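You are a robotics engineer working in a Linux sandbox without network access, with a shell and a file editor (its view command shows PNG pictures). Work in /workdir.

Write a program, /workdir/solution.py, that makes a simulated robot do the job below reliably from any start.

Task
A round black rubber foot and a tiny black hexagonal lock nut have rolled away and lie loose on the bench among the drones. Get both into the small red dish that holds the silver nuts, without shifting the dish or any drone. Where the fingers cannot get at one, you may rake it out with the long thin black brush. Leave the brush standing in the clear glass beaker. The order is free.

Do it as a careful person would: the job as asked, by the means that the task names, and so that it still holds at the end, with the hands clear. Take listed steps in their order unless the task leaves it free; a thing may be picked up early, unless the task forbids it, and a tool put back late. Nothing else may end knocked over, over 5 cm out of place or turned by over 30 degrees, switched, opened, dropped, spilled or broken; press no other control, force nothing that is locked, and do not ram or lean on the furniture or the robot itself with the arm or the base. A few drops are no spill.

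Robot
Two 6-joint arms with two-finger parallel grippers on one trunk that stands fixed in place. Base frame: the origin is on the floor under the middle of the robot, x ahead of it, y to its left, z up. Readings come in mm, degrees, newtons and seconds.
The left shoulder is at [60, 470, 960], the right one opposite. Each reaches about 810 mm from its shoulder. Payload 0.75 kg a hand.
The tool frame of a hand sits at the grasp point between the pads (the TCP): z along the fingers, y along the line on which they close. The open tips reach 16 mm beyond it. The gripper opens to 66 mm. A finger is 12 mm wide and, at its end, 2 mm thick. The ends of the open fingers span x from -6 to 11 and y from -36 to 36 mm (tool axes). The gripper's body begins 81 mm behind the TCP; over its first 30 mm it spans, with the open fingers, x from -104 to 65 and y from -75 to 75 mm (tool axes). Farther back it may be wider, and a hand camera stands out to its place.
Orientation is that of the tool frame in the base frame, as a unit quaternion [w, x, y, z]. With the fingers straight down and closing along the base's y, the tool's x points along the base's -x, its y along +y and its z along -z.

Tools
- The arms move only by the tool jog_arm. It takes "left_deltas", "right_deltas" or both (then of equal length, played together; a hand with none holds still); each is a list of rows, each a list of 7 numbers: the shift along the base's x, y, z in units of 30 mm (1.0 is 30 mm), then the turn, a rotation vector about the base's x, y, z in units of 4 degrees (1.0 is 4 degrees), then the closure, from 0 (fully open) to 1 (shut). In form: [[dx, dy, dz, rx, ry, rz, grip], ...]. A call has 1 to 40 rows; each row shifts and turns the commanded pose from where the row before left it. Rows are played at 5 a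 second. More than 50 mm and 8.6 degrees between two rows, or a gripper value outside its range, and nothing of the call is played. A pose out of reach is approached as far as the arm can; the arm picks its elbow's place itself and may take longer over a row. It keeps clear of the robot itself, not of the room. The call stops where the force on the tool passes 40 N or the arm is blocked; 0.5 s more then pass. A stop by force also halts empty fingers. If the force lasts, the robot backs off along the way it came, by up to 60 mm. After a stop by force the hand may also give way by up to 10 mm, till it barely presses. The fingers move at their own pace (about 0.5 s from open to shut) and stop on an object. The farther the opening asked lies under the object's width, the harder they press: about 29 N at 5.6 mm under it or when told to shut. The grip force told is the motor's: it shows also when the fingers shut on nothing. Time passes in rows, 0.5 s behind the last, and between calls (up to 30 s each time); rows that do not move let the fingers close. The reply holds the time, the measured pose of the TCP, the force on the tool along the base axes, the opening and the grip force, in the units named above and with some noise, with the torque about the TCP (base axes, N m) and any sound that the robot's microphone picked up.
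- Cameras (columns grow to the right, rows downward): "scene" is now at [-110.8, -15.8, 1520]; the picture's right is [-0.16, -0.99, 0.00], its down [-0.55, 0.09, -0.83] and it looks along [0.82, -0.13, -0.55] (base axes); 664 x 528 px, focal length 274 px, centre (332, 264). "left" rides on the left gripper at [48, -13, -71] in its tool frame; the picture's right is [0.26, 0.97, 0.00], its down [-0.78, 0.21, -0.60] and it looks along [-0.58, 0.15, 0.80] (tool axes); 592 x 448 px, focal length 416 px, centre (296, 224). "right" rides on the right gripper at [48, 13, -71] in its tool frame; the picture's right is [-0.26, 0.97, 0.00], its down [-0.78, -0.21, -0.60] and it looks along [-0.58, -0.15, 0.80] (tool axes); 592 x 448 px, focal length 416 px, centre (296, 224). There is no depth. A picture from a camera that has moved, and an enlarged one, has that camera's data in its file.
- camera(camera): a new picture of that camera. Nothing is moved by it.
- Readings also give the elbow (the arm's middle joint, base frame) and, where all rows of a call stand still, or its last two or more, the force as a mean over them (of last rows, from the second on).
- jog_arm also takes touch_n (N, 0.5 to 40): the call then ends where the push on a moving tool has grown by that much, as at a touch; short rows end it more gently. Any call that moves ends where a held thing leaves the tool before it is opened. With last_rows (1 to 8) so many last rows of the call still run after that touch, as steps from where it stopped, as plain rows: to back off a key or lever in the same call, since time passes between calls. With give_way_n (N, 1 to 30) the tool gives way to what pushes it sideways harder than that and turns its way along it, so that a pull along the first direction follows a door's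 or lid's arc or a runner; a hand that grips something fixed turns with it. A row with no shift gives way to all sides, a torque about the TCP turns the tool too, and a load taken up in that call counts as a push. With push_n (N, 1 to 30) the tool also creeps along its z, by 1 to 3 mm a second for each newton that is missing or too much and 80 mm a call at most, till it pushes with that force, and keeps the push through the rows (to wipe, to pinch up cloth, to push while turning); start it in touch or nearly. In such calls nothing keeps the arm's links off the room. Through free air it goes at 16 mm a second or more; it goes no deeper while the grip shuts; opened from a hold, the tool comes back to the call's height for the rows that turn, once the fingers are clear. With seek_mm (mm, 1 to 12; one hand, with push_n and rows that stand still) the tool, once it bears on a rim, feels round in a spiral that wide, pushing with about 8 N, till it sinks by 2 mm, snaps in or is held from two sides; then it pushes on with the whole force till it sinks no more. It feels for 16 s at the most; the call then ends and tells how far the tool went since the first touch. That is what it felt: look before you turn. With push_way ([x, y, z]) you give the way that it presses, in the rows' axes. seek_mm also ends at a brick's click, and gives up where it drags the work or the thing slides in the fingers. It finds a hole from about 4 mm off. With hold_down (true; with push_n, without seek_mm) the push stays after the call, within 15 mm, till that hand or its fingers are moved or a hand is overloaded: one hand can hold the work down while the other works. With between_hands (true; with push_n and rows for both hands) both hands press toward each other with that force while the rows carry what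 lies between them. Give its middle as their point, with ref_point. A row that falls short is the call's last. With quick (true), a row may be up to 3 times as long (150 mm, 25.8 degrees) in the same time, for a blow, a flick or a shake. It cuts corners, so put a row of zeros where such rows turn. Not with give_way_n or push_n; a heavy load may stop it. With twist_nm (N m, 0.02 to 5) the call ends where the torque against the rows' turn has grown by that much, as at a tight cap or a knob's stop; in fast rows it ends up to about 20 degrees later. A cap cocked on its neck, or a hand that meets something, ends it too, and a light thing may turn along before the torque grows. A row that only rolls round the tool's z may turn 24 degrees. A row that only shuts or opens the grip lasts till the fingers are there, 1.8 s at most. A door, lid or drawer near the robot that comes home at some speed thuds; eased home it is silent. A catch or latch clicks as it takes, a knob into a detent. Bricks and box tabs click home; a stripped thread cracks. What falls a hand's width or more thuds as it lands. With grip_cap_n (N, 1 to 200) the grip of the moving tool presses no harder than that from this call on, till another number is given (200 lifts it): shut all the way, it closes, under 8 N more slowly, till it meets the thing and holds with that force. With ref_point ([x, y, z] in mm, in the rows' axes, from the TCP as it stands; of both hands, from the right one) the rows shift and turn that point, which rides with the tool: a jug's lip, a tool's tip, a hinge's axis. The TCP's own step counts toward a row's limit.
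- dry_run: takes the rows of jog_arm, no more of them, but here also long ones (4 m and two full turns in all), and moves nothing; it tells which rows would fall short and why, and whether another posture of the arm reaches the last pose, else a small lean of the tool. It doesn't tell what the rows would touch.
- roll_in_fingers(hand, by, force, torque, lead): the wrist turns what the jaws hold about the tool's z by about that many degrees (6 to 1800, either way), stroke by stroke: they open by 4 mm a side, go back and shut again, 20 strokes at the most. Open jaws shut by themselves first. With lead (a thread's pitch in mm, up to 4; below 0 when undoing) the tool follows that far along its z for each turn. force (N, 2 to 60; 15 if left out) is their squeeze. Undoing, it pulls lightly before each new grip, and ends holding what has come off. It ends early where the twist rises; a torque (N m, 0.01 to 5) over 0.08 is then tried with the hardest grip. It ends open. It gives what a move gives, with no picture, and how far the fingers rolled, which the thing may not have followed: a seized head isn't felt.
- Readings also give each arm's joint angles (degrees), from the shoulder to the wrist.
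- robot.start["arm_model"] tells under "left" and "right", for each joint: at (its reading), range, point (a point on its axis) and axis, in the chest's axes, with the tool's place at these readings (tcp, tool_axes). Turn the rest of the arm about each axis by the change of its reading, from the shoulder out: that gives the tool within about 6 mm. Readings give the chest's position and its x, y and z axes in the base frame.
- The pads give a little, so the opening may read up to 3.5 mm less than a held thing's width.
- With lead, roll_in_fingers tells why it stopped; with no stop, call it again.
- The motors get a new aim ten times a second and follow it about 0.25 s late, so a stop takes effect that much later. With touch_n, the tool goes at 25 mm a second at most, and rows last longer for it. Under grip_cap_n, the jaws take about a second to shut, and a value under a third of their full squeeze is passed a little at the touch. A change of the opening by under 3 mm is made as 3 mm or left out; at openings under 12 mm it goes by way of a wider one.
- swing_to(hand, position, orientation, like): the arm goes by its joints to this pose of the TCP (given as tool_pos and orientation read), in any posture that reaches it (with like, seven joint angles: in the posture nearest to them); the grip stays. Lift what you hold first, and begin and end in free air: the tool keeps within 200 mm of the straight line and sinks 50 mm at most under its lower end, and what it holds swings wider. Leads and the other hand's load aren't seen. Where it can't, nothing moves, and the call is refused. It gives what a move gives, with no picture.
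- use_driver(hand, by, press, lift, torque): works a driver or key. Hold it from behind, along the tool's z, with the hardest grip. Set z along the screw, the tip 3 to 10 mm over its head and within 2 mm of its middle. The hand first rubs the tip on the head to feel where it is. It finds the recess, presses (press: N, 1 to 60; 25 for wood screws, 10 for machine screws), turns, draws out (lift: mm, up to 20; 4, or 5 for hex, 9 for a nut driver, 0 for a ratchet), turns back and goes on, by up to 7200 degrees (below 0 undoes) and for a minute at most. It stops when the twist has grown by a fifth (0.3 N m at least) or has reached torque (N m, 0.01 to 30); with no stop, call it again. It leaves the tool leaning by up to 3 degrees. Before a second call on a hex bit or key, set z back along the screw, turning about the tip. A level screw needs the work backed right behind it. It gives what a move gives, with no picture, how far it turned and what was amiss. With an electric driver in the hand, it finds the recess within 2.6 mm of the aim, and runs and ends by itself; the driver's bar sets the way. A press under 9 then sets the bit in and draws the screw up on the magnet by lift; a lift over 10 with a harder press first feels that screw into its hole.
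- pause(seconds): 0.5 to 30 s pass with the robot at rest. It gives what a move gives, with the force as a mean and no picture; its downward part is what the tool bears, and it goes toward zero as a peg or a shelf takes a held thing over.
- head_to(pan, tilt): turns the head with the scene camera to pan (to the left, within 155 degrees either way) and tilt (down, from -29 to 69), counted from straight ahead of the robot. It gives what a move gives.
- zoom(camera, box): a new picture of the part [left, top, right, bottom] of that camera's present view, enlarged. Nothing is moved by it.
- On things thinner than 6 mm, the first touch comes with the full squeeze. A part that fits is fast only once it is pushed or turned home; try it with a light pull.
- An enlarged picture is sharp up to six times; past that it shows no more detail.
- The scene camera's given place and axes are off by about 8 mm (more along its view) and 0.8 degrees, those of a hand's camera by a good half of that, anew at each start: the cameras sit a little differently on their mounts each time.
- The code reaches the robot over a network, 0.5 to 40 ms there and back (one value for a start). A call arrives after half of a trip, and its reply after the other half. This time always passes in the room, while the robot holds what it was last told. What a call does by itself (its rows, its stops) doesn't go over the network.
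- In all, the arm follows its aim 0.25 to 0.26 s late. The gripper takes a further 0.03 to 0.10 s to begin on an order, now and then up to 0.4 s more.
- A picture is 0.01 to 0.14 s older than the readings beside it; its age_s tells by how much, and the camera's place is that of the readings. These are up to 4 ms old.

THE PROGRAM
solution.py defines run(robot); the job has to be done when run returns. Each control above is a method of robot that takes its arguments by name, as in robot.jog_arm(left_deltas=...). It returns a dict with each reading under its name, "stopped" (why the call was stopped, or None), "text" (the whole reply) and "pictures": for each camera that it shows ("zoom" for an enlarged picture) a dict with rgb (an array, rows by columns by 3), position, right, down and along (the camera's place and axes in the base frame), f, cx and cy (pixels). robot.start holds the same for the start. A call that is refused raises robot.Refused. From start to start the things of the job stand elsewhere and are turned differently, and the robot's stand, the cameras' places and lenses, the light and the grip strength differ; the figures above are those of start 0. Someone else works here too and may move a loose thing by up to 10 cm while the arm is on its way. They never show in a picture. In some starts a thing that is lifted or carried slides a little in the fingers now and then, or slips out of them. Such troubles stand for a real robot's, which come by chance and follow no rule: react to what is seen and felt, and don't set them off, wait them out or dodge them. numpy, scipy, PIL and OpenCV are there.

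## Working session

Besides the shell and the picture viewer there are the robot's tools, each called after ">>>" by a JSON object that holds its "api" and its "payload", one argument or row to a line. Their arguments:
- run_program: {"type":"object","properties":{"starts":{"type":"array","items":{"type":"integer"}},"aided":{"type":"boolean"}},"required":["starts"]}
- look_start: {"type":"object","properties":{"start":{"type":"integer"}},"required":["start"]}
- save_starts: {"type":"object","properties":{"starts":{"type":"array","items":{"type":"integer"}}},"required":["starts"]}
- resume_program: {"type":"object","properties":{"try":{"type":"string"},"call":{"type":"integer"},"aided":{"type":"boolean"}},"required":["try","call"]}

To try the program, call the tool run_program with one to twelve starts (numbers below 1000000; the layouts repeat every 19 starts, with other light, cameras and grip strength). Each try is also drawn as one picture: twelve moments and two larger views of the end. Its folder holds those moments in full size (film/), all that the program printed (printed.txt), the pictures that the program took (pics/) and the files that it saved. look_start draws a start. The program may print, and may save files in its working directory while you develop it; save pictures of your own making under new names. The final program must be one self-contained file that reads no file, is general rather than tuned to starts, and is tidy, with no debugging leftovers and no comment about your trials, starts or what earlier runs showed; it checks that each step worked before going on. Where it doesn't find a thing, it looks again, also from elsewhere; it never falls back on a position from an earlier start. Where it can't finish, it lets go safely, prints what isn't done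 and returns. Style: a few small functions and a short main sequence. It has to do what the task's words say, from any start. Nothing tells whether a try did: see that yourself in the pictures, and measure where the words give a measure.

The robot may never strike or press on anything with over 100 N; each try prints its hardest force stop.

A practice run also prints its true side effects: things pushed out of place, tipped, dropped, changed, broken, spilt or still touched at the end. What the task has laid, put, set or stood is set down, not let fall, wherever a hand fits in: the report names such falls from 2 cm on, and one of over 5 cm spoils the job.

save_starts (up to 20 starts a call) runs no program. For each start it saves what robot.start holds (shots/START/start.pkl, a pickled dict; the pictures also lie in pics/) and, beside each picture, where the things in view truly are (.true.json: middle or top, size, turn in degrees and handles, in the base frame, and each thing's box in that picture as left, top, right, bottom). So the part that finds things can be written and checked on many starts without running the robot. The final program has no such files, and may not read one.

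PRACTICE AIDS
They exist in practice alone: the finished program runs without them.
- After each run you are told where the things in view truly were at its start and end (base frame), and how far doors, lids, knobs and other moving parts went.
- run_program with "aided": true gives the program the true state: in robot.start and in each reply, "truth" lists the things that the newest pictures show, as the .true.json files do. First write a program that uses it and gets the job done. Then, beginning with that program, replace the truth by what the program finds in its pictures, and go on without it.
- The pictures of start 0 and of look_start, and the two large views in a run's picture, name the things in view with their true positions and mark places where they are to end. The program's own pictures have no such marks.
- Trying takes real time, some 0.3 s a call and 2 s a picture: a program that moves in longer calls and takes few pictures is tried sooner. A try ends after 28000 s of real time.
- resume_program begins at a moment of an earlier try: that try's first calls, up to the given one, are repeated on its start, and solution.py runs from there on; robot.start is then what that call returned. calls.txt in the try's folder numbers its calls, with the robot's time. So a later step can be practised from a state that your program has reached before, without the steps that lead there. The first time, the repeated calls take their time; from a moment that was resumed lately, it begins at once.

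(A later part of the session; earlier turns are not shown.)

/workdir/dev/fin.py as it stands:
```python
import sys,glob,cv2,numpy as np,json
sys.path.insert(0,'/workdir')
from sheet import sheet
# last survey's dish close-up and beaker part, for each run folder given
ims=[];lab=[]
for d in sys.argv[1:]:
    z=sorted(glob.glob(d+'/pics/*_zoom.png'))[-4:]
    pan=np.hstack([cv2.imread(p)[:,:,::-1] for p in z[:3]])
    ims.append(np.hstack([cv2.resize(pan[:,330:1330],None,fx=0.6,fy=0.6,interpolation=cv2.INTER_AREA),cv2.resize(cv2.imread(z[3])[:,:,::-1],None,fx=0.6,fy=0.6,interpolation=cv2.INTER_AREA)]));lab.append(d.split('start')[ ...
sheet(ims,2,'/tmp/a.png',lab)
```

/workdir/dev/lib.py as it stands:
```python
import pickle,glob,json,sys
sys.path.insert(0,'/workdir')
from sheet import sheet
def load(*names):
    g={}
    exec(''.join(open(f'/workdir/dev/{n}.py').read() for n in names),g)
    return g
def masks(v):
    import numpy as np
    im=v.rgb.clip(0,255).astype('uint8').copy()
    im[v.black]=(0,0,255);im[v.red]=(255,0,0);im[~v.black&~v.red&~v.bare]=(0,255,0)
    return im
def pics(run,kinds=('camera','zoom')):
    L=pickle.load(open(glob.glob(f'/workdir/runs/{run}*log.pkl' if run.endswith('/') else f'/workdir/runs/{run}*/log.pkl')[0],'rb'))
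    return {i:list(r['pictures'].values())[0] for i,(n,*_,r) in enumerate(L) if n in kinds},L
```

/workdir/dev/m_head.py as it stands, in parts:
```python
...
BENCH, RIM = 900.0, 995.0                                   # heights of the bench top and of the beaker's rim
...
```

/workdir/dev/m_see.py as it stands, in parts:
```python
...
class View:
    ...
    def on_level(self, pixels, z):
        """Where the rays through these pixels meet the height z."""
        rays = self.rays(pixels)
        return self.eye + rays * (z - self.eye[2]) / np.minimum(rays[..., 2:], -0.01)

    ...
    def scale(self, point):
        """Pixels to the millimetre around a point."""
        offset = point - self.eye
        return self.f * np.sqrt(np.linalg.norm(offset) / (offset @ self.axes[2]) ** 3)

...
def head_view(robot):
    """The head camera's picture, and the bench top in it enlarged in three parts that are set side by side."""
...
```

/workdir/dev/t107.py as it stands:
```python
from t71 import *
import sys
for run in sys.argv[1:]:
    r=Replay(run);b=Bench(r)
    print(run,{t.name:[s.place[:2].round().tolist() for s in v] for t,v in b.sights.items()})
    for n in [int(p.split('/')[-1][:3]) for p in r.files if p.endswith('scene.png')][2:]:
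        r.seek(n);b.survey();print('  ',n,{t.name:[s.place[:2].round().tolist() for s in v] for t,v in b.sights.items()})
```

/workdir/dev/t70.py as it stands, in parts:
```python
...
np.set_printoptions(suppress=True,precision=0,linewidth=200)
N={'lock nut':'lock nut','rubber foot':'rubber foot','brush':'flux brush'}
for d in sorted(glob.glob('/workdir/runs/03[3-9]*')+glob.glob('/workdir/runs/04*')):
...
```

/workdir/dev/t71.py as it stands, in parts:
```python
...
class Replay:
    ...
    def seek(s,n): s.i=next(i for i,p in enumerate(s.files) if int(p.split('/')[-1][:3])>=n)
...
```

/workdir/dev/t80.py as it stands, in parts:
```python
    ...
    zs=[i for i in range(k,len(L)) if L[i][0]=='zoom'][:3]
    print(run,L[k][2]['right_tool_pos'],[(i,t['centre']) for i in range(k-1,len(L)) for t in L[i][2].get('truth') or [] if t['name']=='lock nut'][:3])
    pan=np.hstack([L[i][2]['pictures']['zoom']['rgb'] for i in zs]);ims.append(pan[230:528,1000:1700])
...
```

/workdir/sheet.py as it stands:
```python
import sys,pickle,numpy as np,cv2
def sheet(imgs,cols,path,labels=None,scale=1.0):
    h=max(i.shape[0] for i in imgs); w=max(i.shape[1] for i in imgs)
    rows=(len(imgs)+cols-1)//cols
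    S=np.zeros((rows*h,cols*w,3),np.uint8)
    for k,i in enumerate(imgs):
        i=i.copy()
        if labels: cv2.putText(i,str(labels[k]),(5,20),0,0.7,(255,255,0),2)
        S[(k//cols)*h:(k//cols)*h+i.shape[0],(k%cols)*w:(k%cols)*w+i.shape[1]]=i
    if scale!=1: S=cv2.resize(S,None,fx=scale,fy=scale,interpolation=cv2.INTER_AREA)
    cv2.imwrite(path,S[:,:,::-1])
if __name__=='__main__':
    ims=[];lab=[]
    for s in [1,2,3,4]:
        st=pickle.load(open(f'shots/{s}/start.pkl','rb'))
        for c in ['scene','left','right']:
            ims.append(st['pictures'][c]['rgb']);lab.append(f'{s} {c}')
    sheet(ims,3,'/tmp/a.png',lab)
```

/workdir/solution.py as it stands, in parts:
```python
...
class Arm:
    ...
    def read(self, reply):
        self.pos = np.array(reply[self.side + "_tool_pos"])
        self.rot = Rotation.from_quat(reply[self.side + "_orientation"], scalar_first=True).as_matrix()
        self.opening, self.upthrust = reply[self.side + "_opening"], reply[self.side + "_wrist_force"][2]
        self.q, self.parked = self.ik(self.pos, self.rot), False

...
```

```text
truly, parts that move: cargo drone motor turns from 0 (shut) to 360 (open) degrees: -0 at the start, -0 to -0 on the way, -0 at the end; long-range drone motor turns from 0 (shut) to 360 (open) degrees: 0 at the start, 0 to 0 on the way, 0 at the end; cargo drone motor turns from 0 (shut) to 360 (open) degrees: -0 at the start, -0 to -0 on the way, -0 at the end; cargo drone motor turns from 0 (shut) to 360 (open) degrees: -0 at the start, -0 to -0 on the way, -0 at the end; long-range drone motor turns from 0 (shut) to 360 (open) degrees: 0 at the start, 0 to 0 on the way, 0 at the end; long-range drone motor turns from 0 (shut) to 360 (open) degrees: 0 at the start, 0 to 0 on the way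, 0 at the end; long-range drone motor turns from 0 (shut) to 360 (open) degrees: 0 at the start, 0 to 0 on the way, 0 at the end; cargo drone motor turns from 0 (shut) to 360 (open) degrees: -0 at the start, -0 to -0 on the way, -0 at the end
All done.

start 156: the program ran to its end; ended at 200 s after 163 calls; force stops 0; side effects: none; picture: runs/063_start156/film.png
truly, at the start (base frame, mm): rubber foot middle [360.0, -198.0, 911.0], turned -88.0 degrees; nut dish middle [449.0, -89.0, 911.0], turned -87.0 degrees; lock nut middle [360.0, -313.0, 904.0], turned -70.0 degrees; flux brush middle [347.0, 52.0, 906.0], turned -90.0 degrees; lab beaker middle [544.0, 247.0, 947.0], turned 71.0 degrees; propeller nut middle [391.0, -275.0, 938.0], turned -90.0 degrees; spare nut middle [430.0, -88.0, 906.0], turned -63.0 degrees; long-range drone motor middle [391.0, -275.0, 920.0], turned to 0.0 degrees (shut 0.0, open 360.0); spare nut middle [438.0, -111.0, 906.0], turned -80.0 degrees; spare nut middle [431.0, -62.0, 906.0], turned -68.0 degrees; spare nut middle [464.0, -112.0, 906.0], turned -51.0 degrees; spare nut middle [466.0, -89.0, 906.0], turned -38.0 degrees; spare nut middle [463.0, -66.0, 906.0], turned -71.0 degrees; calibration key middle [605.0, 563.0, 945.0], slid to -0.0 (shut 0.0, open 2.0); propeller middle [531.0, -241.0, 904.0], turned 157.0 degrees; pitch stick middle [653.0, 571.0, 969.0], turned to 0.0 degrees (shut 0.0, open 24.0)
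truly, at the end (base frame, mm): rubber foot middle [444.0, -75.0, 913.0], turned -132.0 degrees; nut dish middle [449.0, -89.0, 911.0], turned -87.0 degrees; lock nut middle [452.0, -113.0, 906.0], turned 3.0 degrees; flux brush middle [562.0, 232.0, 971.0], turned 139.0 degrees; lab beaker middle [544.0, 247.0, 947.0], turned 71.0 degrees; cargo drone tracking ball middle [361.0, -609.0, 1109.0], turned 178.0 degrees; cargo drone tracking ball middle [361.0, -593.0, 1076.0], turned 178.0 degrees; screw-on propeller middle [323.0, -525.0, 1000.0], turned -90.0 degrees; cargo drone motor middle [329.0, -536.0, 987.0], turned to -0.0 degrees (shut 0.0, open 360.0); propeller nut middle [361.0, -518.0, 938.0], turned -90.0 degrees; long-range drone motor middle [361.0, -518.0, 920.0], turned to 0.0 degrees (shut 0.0, open 360.0); propeller nut middle [391.0, -275.0, 938.0], turned -90.0 degrees; long-range drone motor middle [391.0, -275.0, 920.0], turned to 0.0 degrees (shut 0.0, open 360.0); screw-on propeller middle [535.0, -532.0, 1000.0], turned -90.0 degrees; long-range drone middle [484.0, -405.0, 945.0], turned -94.0 degrees; cargo drone motor middle [541.0, -543.0, 987.0], turned to -0.0 degrees (shut 0.0, open 360.0)
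truly, parts that move: long-range drone motor turns from 0 (shut) to 360 (open) degrees: 0 at the start, 0 to 0 on the way, 0 at the end; calibration key slides from 0 (shut) to 2 (open) mm: -0 at the start, -0 to -0 on the way, -0 at the end; pitch stick turns from 0 (shut) to 24 (open) degrees: 0 at the start, 0 to 0 on the way, 0 at the end; cargo drone motor turns from 0 (shut) to 360 (open) degrees: -0 at the start, -0 to -0 on the way, -0 at the end; long-range drone motor turns from 0 (shut) to 360 (open) degrees: 0 at the start, 0 to 0 on the way, 0 at the end; long-range drone motor turns from 0 (shut) to 360 (open) degrees: 0 at the start, 0 to 0 on the way, 0 at the end; cargo drone motor turns from 0 (shut) to 360 (open) degrees: -0 at the start, -0 to -0 on the way, -0 at the end; long-range drone motor turns from 0 (shut) to 360 (open) degrees: 0 at the start, 0 to 0 on the way, 0 at the end
Trouble: the brush is no longer before the fingers
All done.

start 157: the program ran to its end; ended at 199 s after 155 calls; force stops 0; side effects: none; picture: runs/063_start157/film.png
truly, at the start (base frame, mm): rubber foot middle [383.0, -51.0, 911.0], turned -35.0 degrees; nut dish middle [494.0, 27.0, 911.0], turned -55.0 degrees; flux brush middle [397.0, 152.0, 906.0], turned -90.0 degrees; lab beaker middle [604.0, 274.0, 947.0], turned 91.0 degrees; cargo drone tracking ball middle [412.0, -509.0, 1109.0], turned 178.0 degrees; cargo drone tracking ball middle [411.0, -493.0, 1076.0], turned 178.0 degrees; screw-on propeller middle [373.0, -425.0, 1000.0], turned -90.0 degrees; cargo drone motor middle [379.0, -436.0, 987.0], turned to -0.0 degrees (shut 0.0, open 360.0); long-range drone motor middle [412.0, -418.0, 920.0], turned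 to 0.0 degrees (shut 0.0, open 360.0); cargo drone middle [489.0, -578.0, 1000.0], turned 178.0 degrees; cargo drone motor middle [370.0, -713.0, 987.0], turned to -0.0 degrees (shut 0.0, open 360.0); screw-on propeller middle [585.0, -432.0, 1000.0], turned -90.0 degrees; cargo drone motor middle [591.0, -443.0, 987.0], turned to -0.0 degrees (shut 0.0, open 360.0); cargo drone tracking ball middle [617.0, -536.0, 1000.0], turned 178.0 degrees; long-range drone middle [535.0, -305.0, 945.0], turned -94.0 degrees; propeller nut middle [602.0, -436.0, 938.0], turned -90.0 degrees
truly, at the end (base frame, mm): rubber foot middle [484.0, 35.0, 913.0], turned -43.0 degrees; nut dish middle [494.0, 27.0, 911.0], turned -55.0 degrees; lock nut middle [510.0, 17.0, 906.0], turned -85.0 degrees; flux brush middle [609.0, 254.0, 976.0], turned 127.0 degrees; lab beaker middle [604.0, 274.0, 947.0], turned 91.0 degrees; cargo drone tracking ball middle [412.0, -509.0, 1109.0], turned 178.0 degrees; cargo drone tracking ball middle [411.0, -493.0, 1076.0], turned 178.0 degrees; screw-on propeller middle [373.0, -425.0, 1000.0], turned -90.0 degrees; cargo drone motor middle [379.0, -436.0, 987.0], turned to -0.0 degrees (shut 0.0, open 360.0); propeller nut middle [412.0, -418.0, 938.0], turned -90.0 degrees; long-range drone motor middle [412.0, -418.0, 920.0], turned to 0.0 degrees (shut 0.0, open 360.0); cargo drone middle [489.0, -578.0, 1000.0], turned 178.0 degrees; screw-on propeller middle [360.0, -720.0, 1000.0], turned -90.0 degrees; cargo drone motor middle [370.0, -713.0, 987.0], turned to -0.0 degrees (shut 0.0, open 360.0); screw-on propeller middle [585.0, -432.0, 1000.0], turned -90.0 degrees; cargo drone motor middle [591.0, -443.0, 987.0], turned to -0.0 degrees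 (shut 0.0, open 360.0)
truly, parts that move: cargo drone motor turns from 0 (shut) to 360 (open) degrees: -0 at the start, -0 to -0 on the way, -0 at the end; long-range drone motor turns from 0 (shut) to 360 (open) degrees: 0 at the start, 0 to 0 on the way, 0 at the end; cargo drone motor turns from 0 (shut) to 360 (open) degrees: -0 at the start, -0 to -0 on the way, -0 at the end; cargo drone motor turns from 0 (shut) to 360 (open) degrees: -0 at the start, -0 to -0 on the way, -0 at the end; long-range drone motor turns from 0 (shut) to 360 (open) degrees: 0 at the start, 0 to 0 on the way, 0 at the end; long-range drone motor turns from 0 (shut) to 360 (open) degrees: 0 at the start, 0 to 0 on the way, 0 at the end; cargo drone motor turns from 0 (shut) to 360 (open) degrees: -0 at the start, -0 to -0 on the way, -0 at the end; long-range drone motor turns from 0 (shut) to 360 (open) degrees: 0 at the start, 0 to 0 on the way, 0 at the end
Trouble: the lock nut is no longer before the fingers
All done.
```

```bash
cd /workdir; python dev/fin.py runs/063_start*; cd dev; python t107.py 063_start146 063_start147 063_start151 063_start154 063_start156 063_start157 | sed "s/'lock nut'/nut/;s/'rubber foot'/foot/;s/'brush'/brush/"; cat > t108.py <<'E'
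from t71 import *
import sys
# shift of image patches round the drones between the first and the last head view, in mm
for d in sorted(glob.glob('/workdir/runs/056_*')+glob.glob('/workdir/runs/06[23]_*')):
    run=d.split('/')[-1];r=Replay(run);_,a=head_view(r)
    r.seek([int(p.split('/')[-1][:3]) for p in r.files if p.endswith('scene.png')][-1]);_,b=head_view(r)
    ga,gb=[np.log(v.rgb[...,1]+10) for v in (a,b)];worst=0;n=0
    for u in range(1000,ga.shape[1]-70,40):
        for v in range(10,ga.shape[0]-70,40):
            p=a.on_level(np.array([u+30,v+30]),BENCH+20)
            if not(a.black[v:v+60,u:u+60].mean()>0.25 and b.black[v:v+60,u:u+60].mean()>0.25 and -650<p[1]<-100): continue
            A,B=ga[v:v+60,u:u+60].copy(),gb[v:v+60,u:u+60].copy()
            (dx,dy),q=cv2.phaseCorrelate(A,B,cv2.createHanningWindow((60,60),cv2.CV_32F))
            if q>0.5: worst=max(worst,np.hypot(dx,dy)/a.scale(p));n+=1
    print(run[4:],n,'%.1f mm'%worst,end='; ')
E
python t108.py
```

```text
063_start146 {nut: [[343.0, -215.0]], foot: [[312.0, -107.0]], brush: [[328.0, 193.0]]}
   22 {nut: [[308.0, -157.0]], foot: [[312.0, -107.0]], brush: [[328.0, 193.0]]}
   85 {nut: [], foot: [[312.0, -107.0]], brush: [[328.0, 193.0]]}
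   136 {nut: [], foot: [], brush: [[327.0, 193.0]]}
   192 {nut: [], foot: [], brush: []}
063_start147 {nut: [[346.0, -300.0]], foot: [[364.0, -148.0]], brush: [[328.0, 113.0]]}
   55 {nut: [[410.0, -214.0]], foot: [[364.0, -148.0]], brush: [[328.0, 114.0]]}
   70 {nut: [[355.0, -186.0]], foot: [[364.0, -148.0]], brush: [[328.0, 114.0]]}
   134 {nut: [], foot: [[364.0, -148.0]], brush: [[328.0, 114.0]]}
   183 {nut: [], foot: [], brush: [[328.0, 114.0]]}
   240 {nut: [], foot: [], brush: []}
063_start151 {nut: [[303.0, -166.0]], foot: [[358.0, -24.0]], brush: [[284.0, 252.0]]}
   22 {nut: [[301.0, -100.0]], foot: [[357.0, -23.0]], brush: [[284.0, 252.0]]}
   91 {nut: [], foot: [[357.0, -23.0]], brush: [[284.0, 252.0]]}
   140 {nut: [], foot: [], brush: [[284.0, 252.0]]}
   202 {nut: [], foot: [], brush: []}
063_start154 {nut: [[372.0, -321.0]], foot: [[403.0, -119.0]], brush: [[349.0, 105.0]]}
   34 {nut: [[338.0, -374.0]], foot: [[403.0, -119.0]], brush: [[349.0, 105.0]]}
   99 {nut: [], foot: [[403.0, -119.0]], brush: [[349.0, 105.0]]}
   149 {nut: [], foot: [], brush: [[349.0, 105.0]]}
   201 {nut: [], foot: [], brush: []}
063_start156 {nut: [[358.0, -304.0], [695.0, 292.0]], foot: [[360.0, -190.0]], brush: [[340.0, 110.0]]}
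   57 {nut: [[695.0, 292.0]], foot: [[360.0, -190.0]], brush: [[340.0, 110.0]]}
   111 {nut: [[695.0, 292.0]], foot: [], brush: [[340.0, 110.0]]}
   126 {nut: [[695.0, 292.0]], foot: [], brush: [[369.0, 19.0]]}
   186 {nut: [], foot: [], brush: []}
063_start157 {nut: [[403.0, -213.0]], foot: [[378.0, -50.0]], brush: [[384.0, 203.0]]}
   22 {nut: [[370.0, -154.0]], foot: [[377.0, -50.0]], brush: [[384.0, 203.0]]}
   74 {nut: [], foot: [[377.0, -50.0]], brush: [[384.0, 203.0]]}
   123 {nut: [], foot: [], brush: [[384.0, 203.0]]}
   178 {nut: [], foot: [], brush: []}
start135 50 0.4 mm; start2000 54 0.5 mm; start2032 70 0.2 mm; start2034 28 0.1 mm; start2046 51 0.5 mm; start2047 40 0.3 mm; start2053 32 0.1 mm; start2075 29 0.2 mm; start2076 55 0.2 mm; start2095 43 0.2 mm; start2096 39 0.2 mm; start146 55 0.2 mm; start147 46 0.3 mm; start148 49 0.2 mm; start149 57 0.1 mm; start150 48 0.3 mm; start151 51 0.8 mm; start152 32 0.2 mm; start153 31 0.3 mm; start154 38 0.2 mm; start155 55 0.2 mm; start156 47 0.5 mm; start157 52 0.3 mm; 
```

View /tmp/a.png

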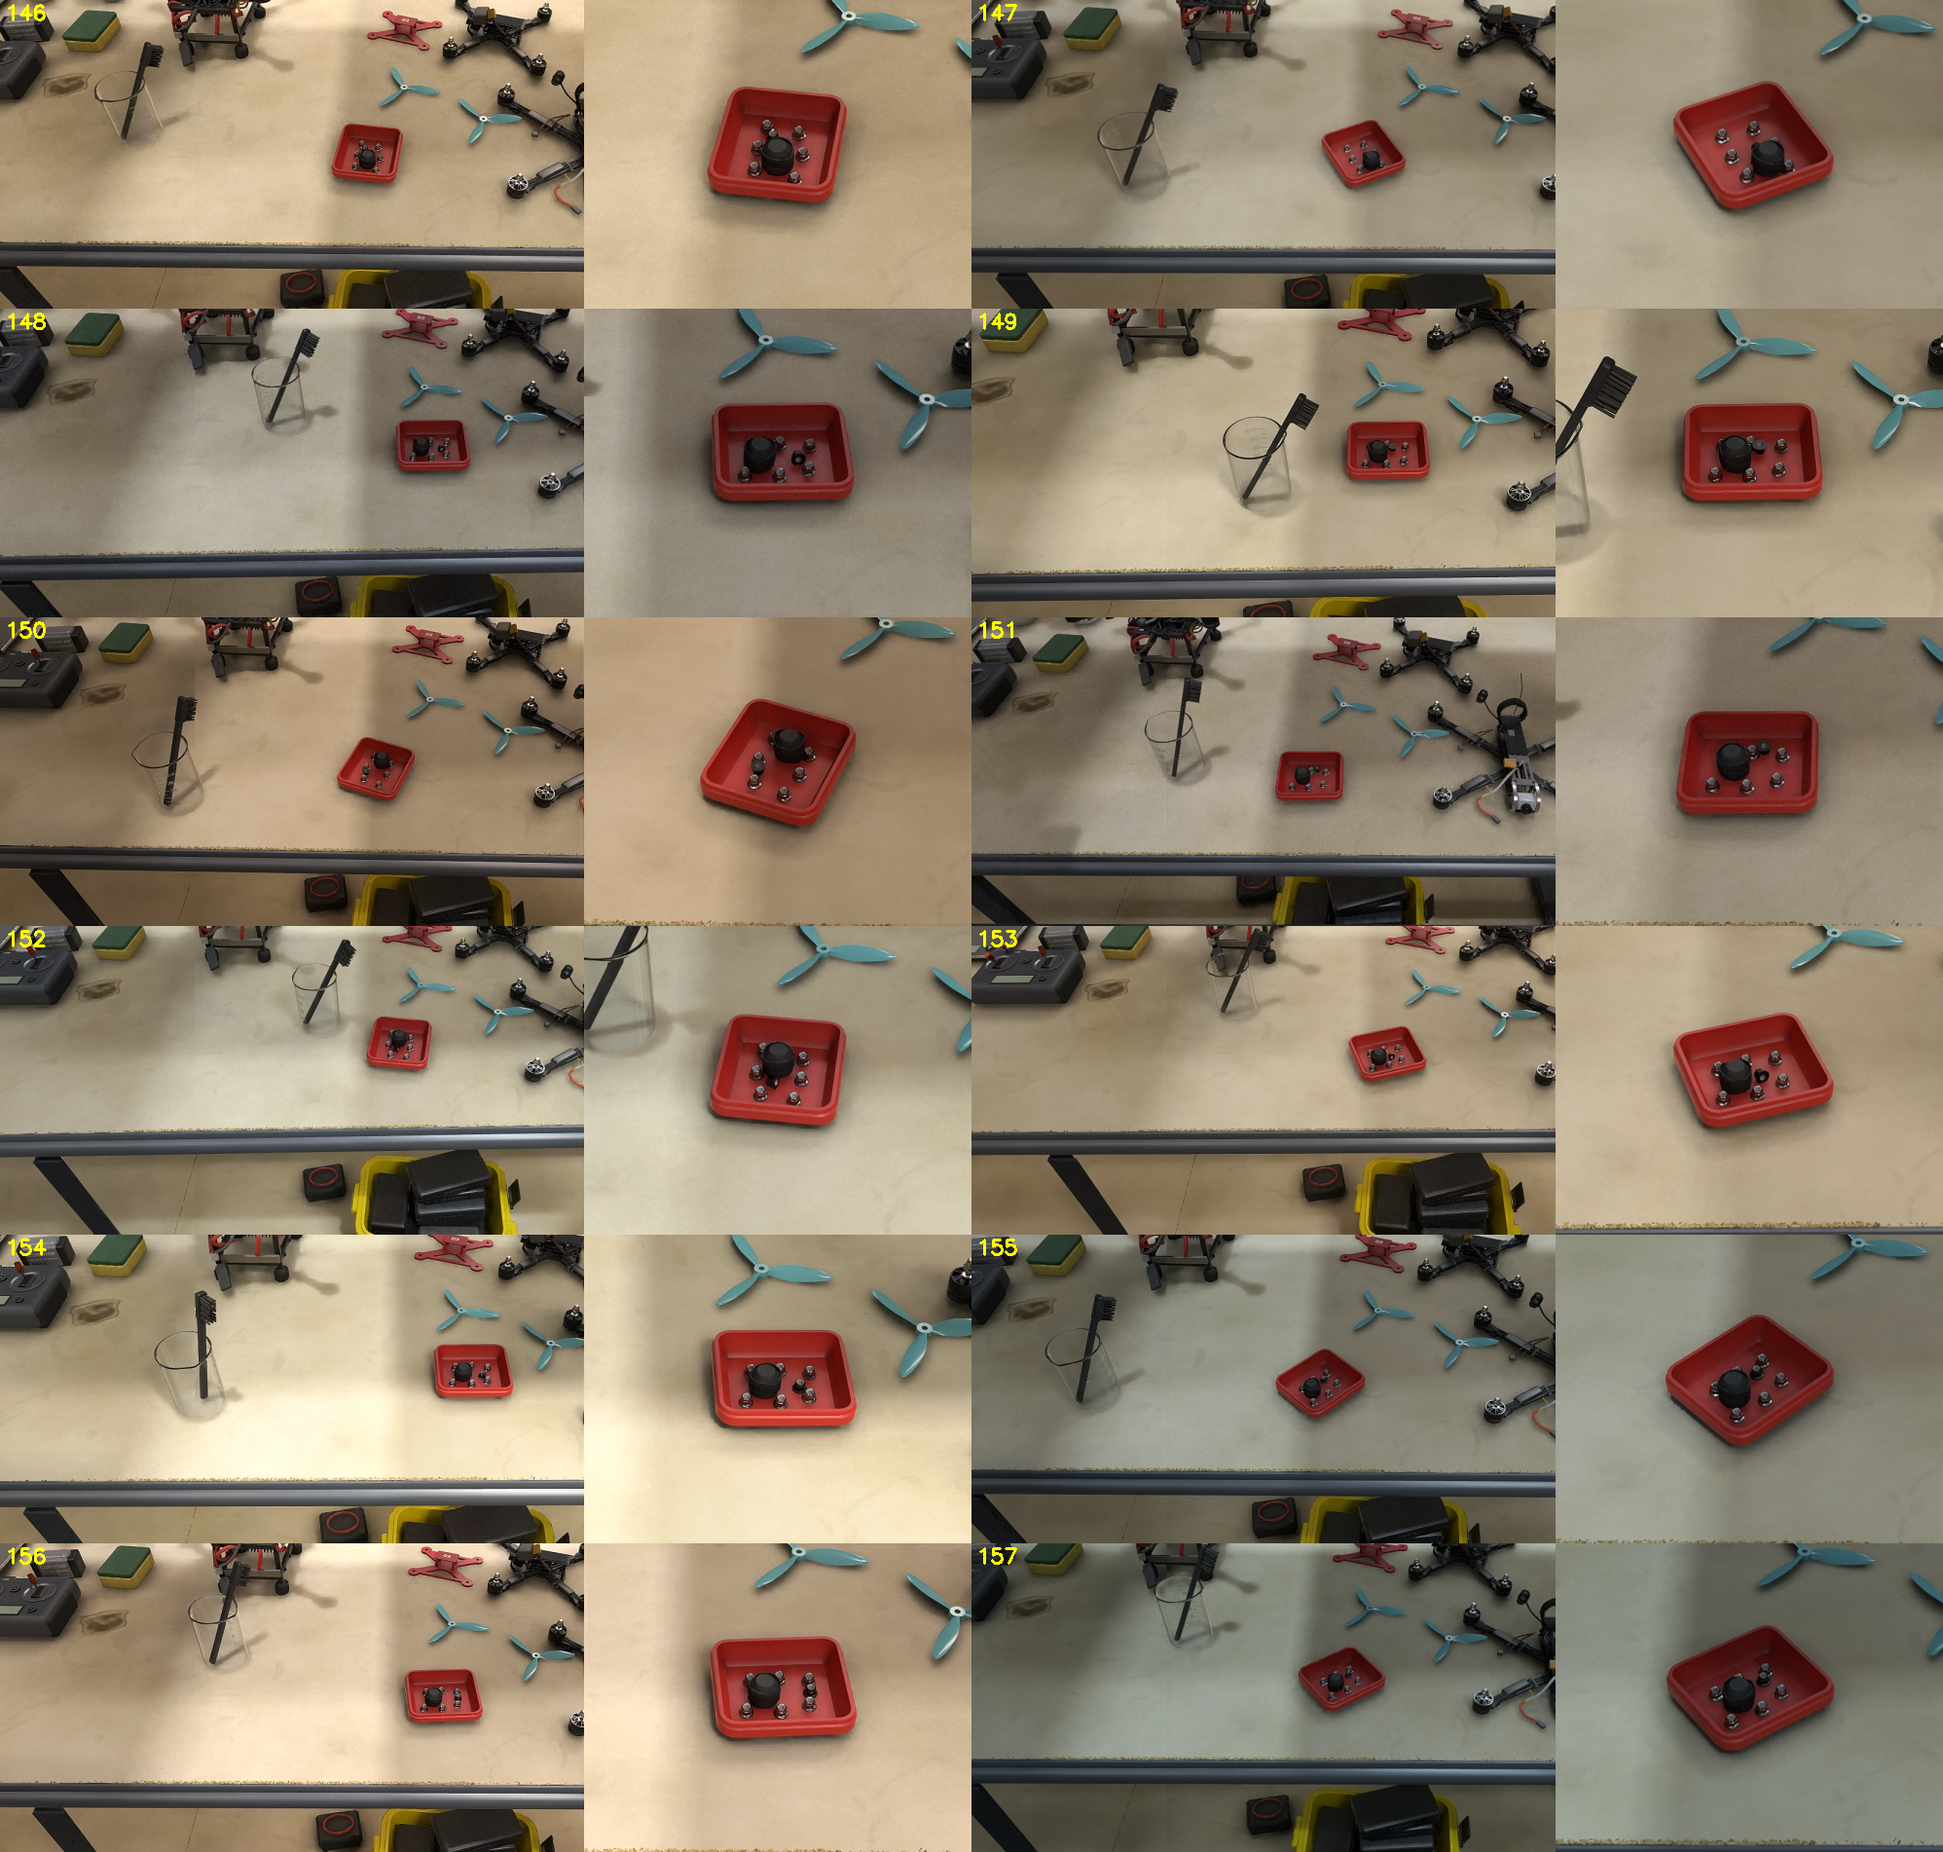

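```bash
cd /workdir && cmp solution.py dev/bak62/solution.py && echo "same as tested build" && python3 -c "import ast;ast.parse(open('solution.py').read());print('parses')" && wc -l solution.py && grep -nE "open\(|pickle|truth|imwrite|np\.load|\.save\(" solution.py; echo done
```

```text
same as tested build
parses
1079 solution.py
done
```

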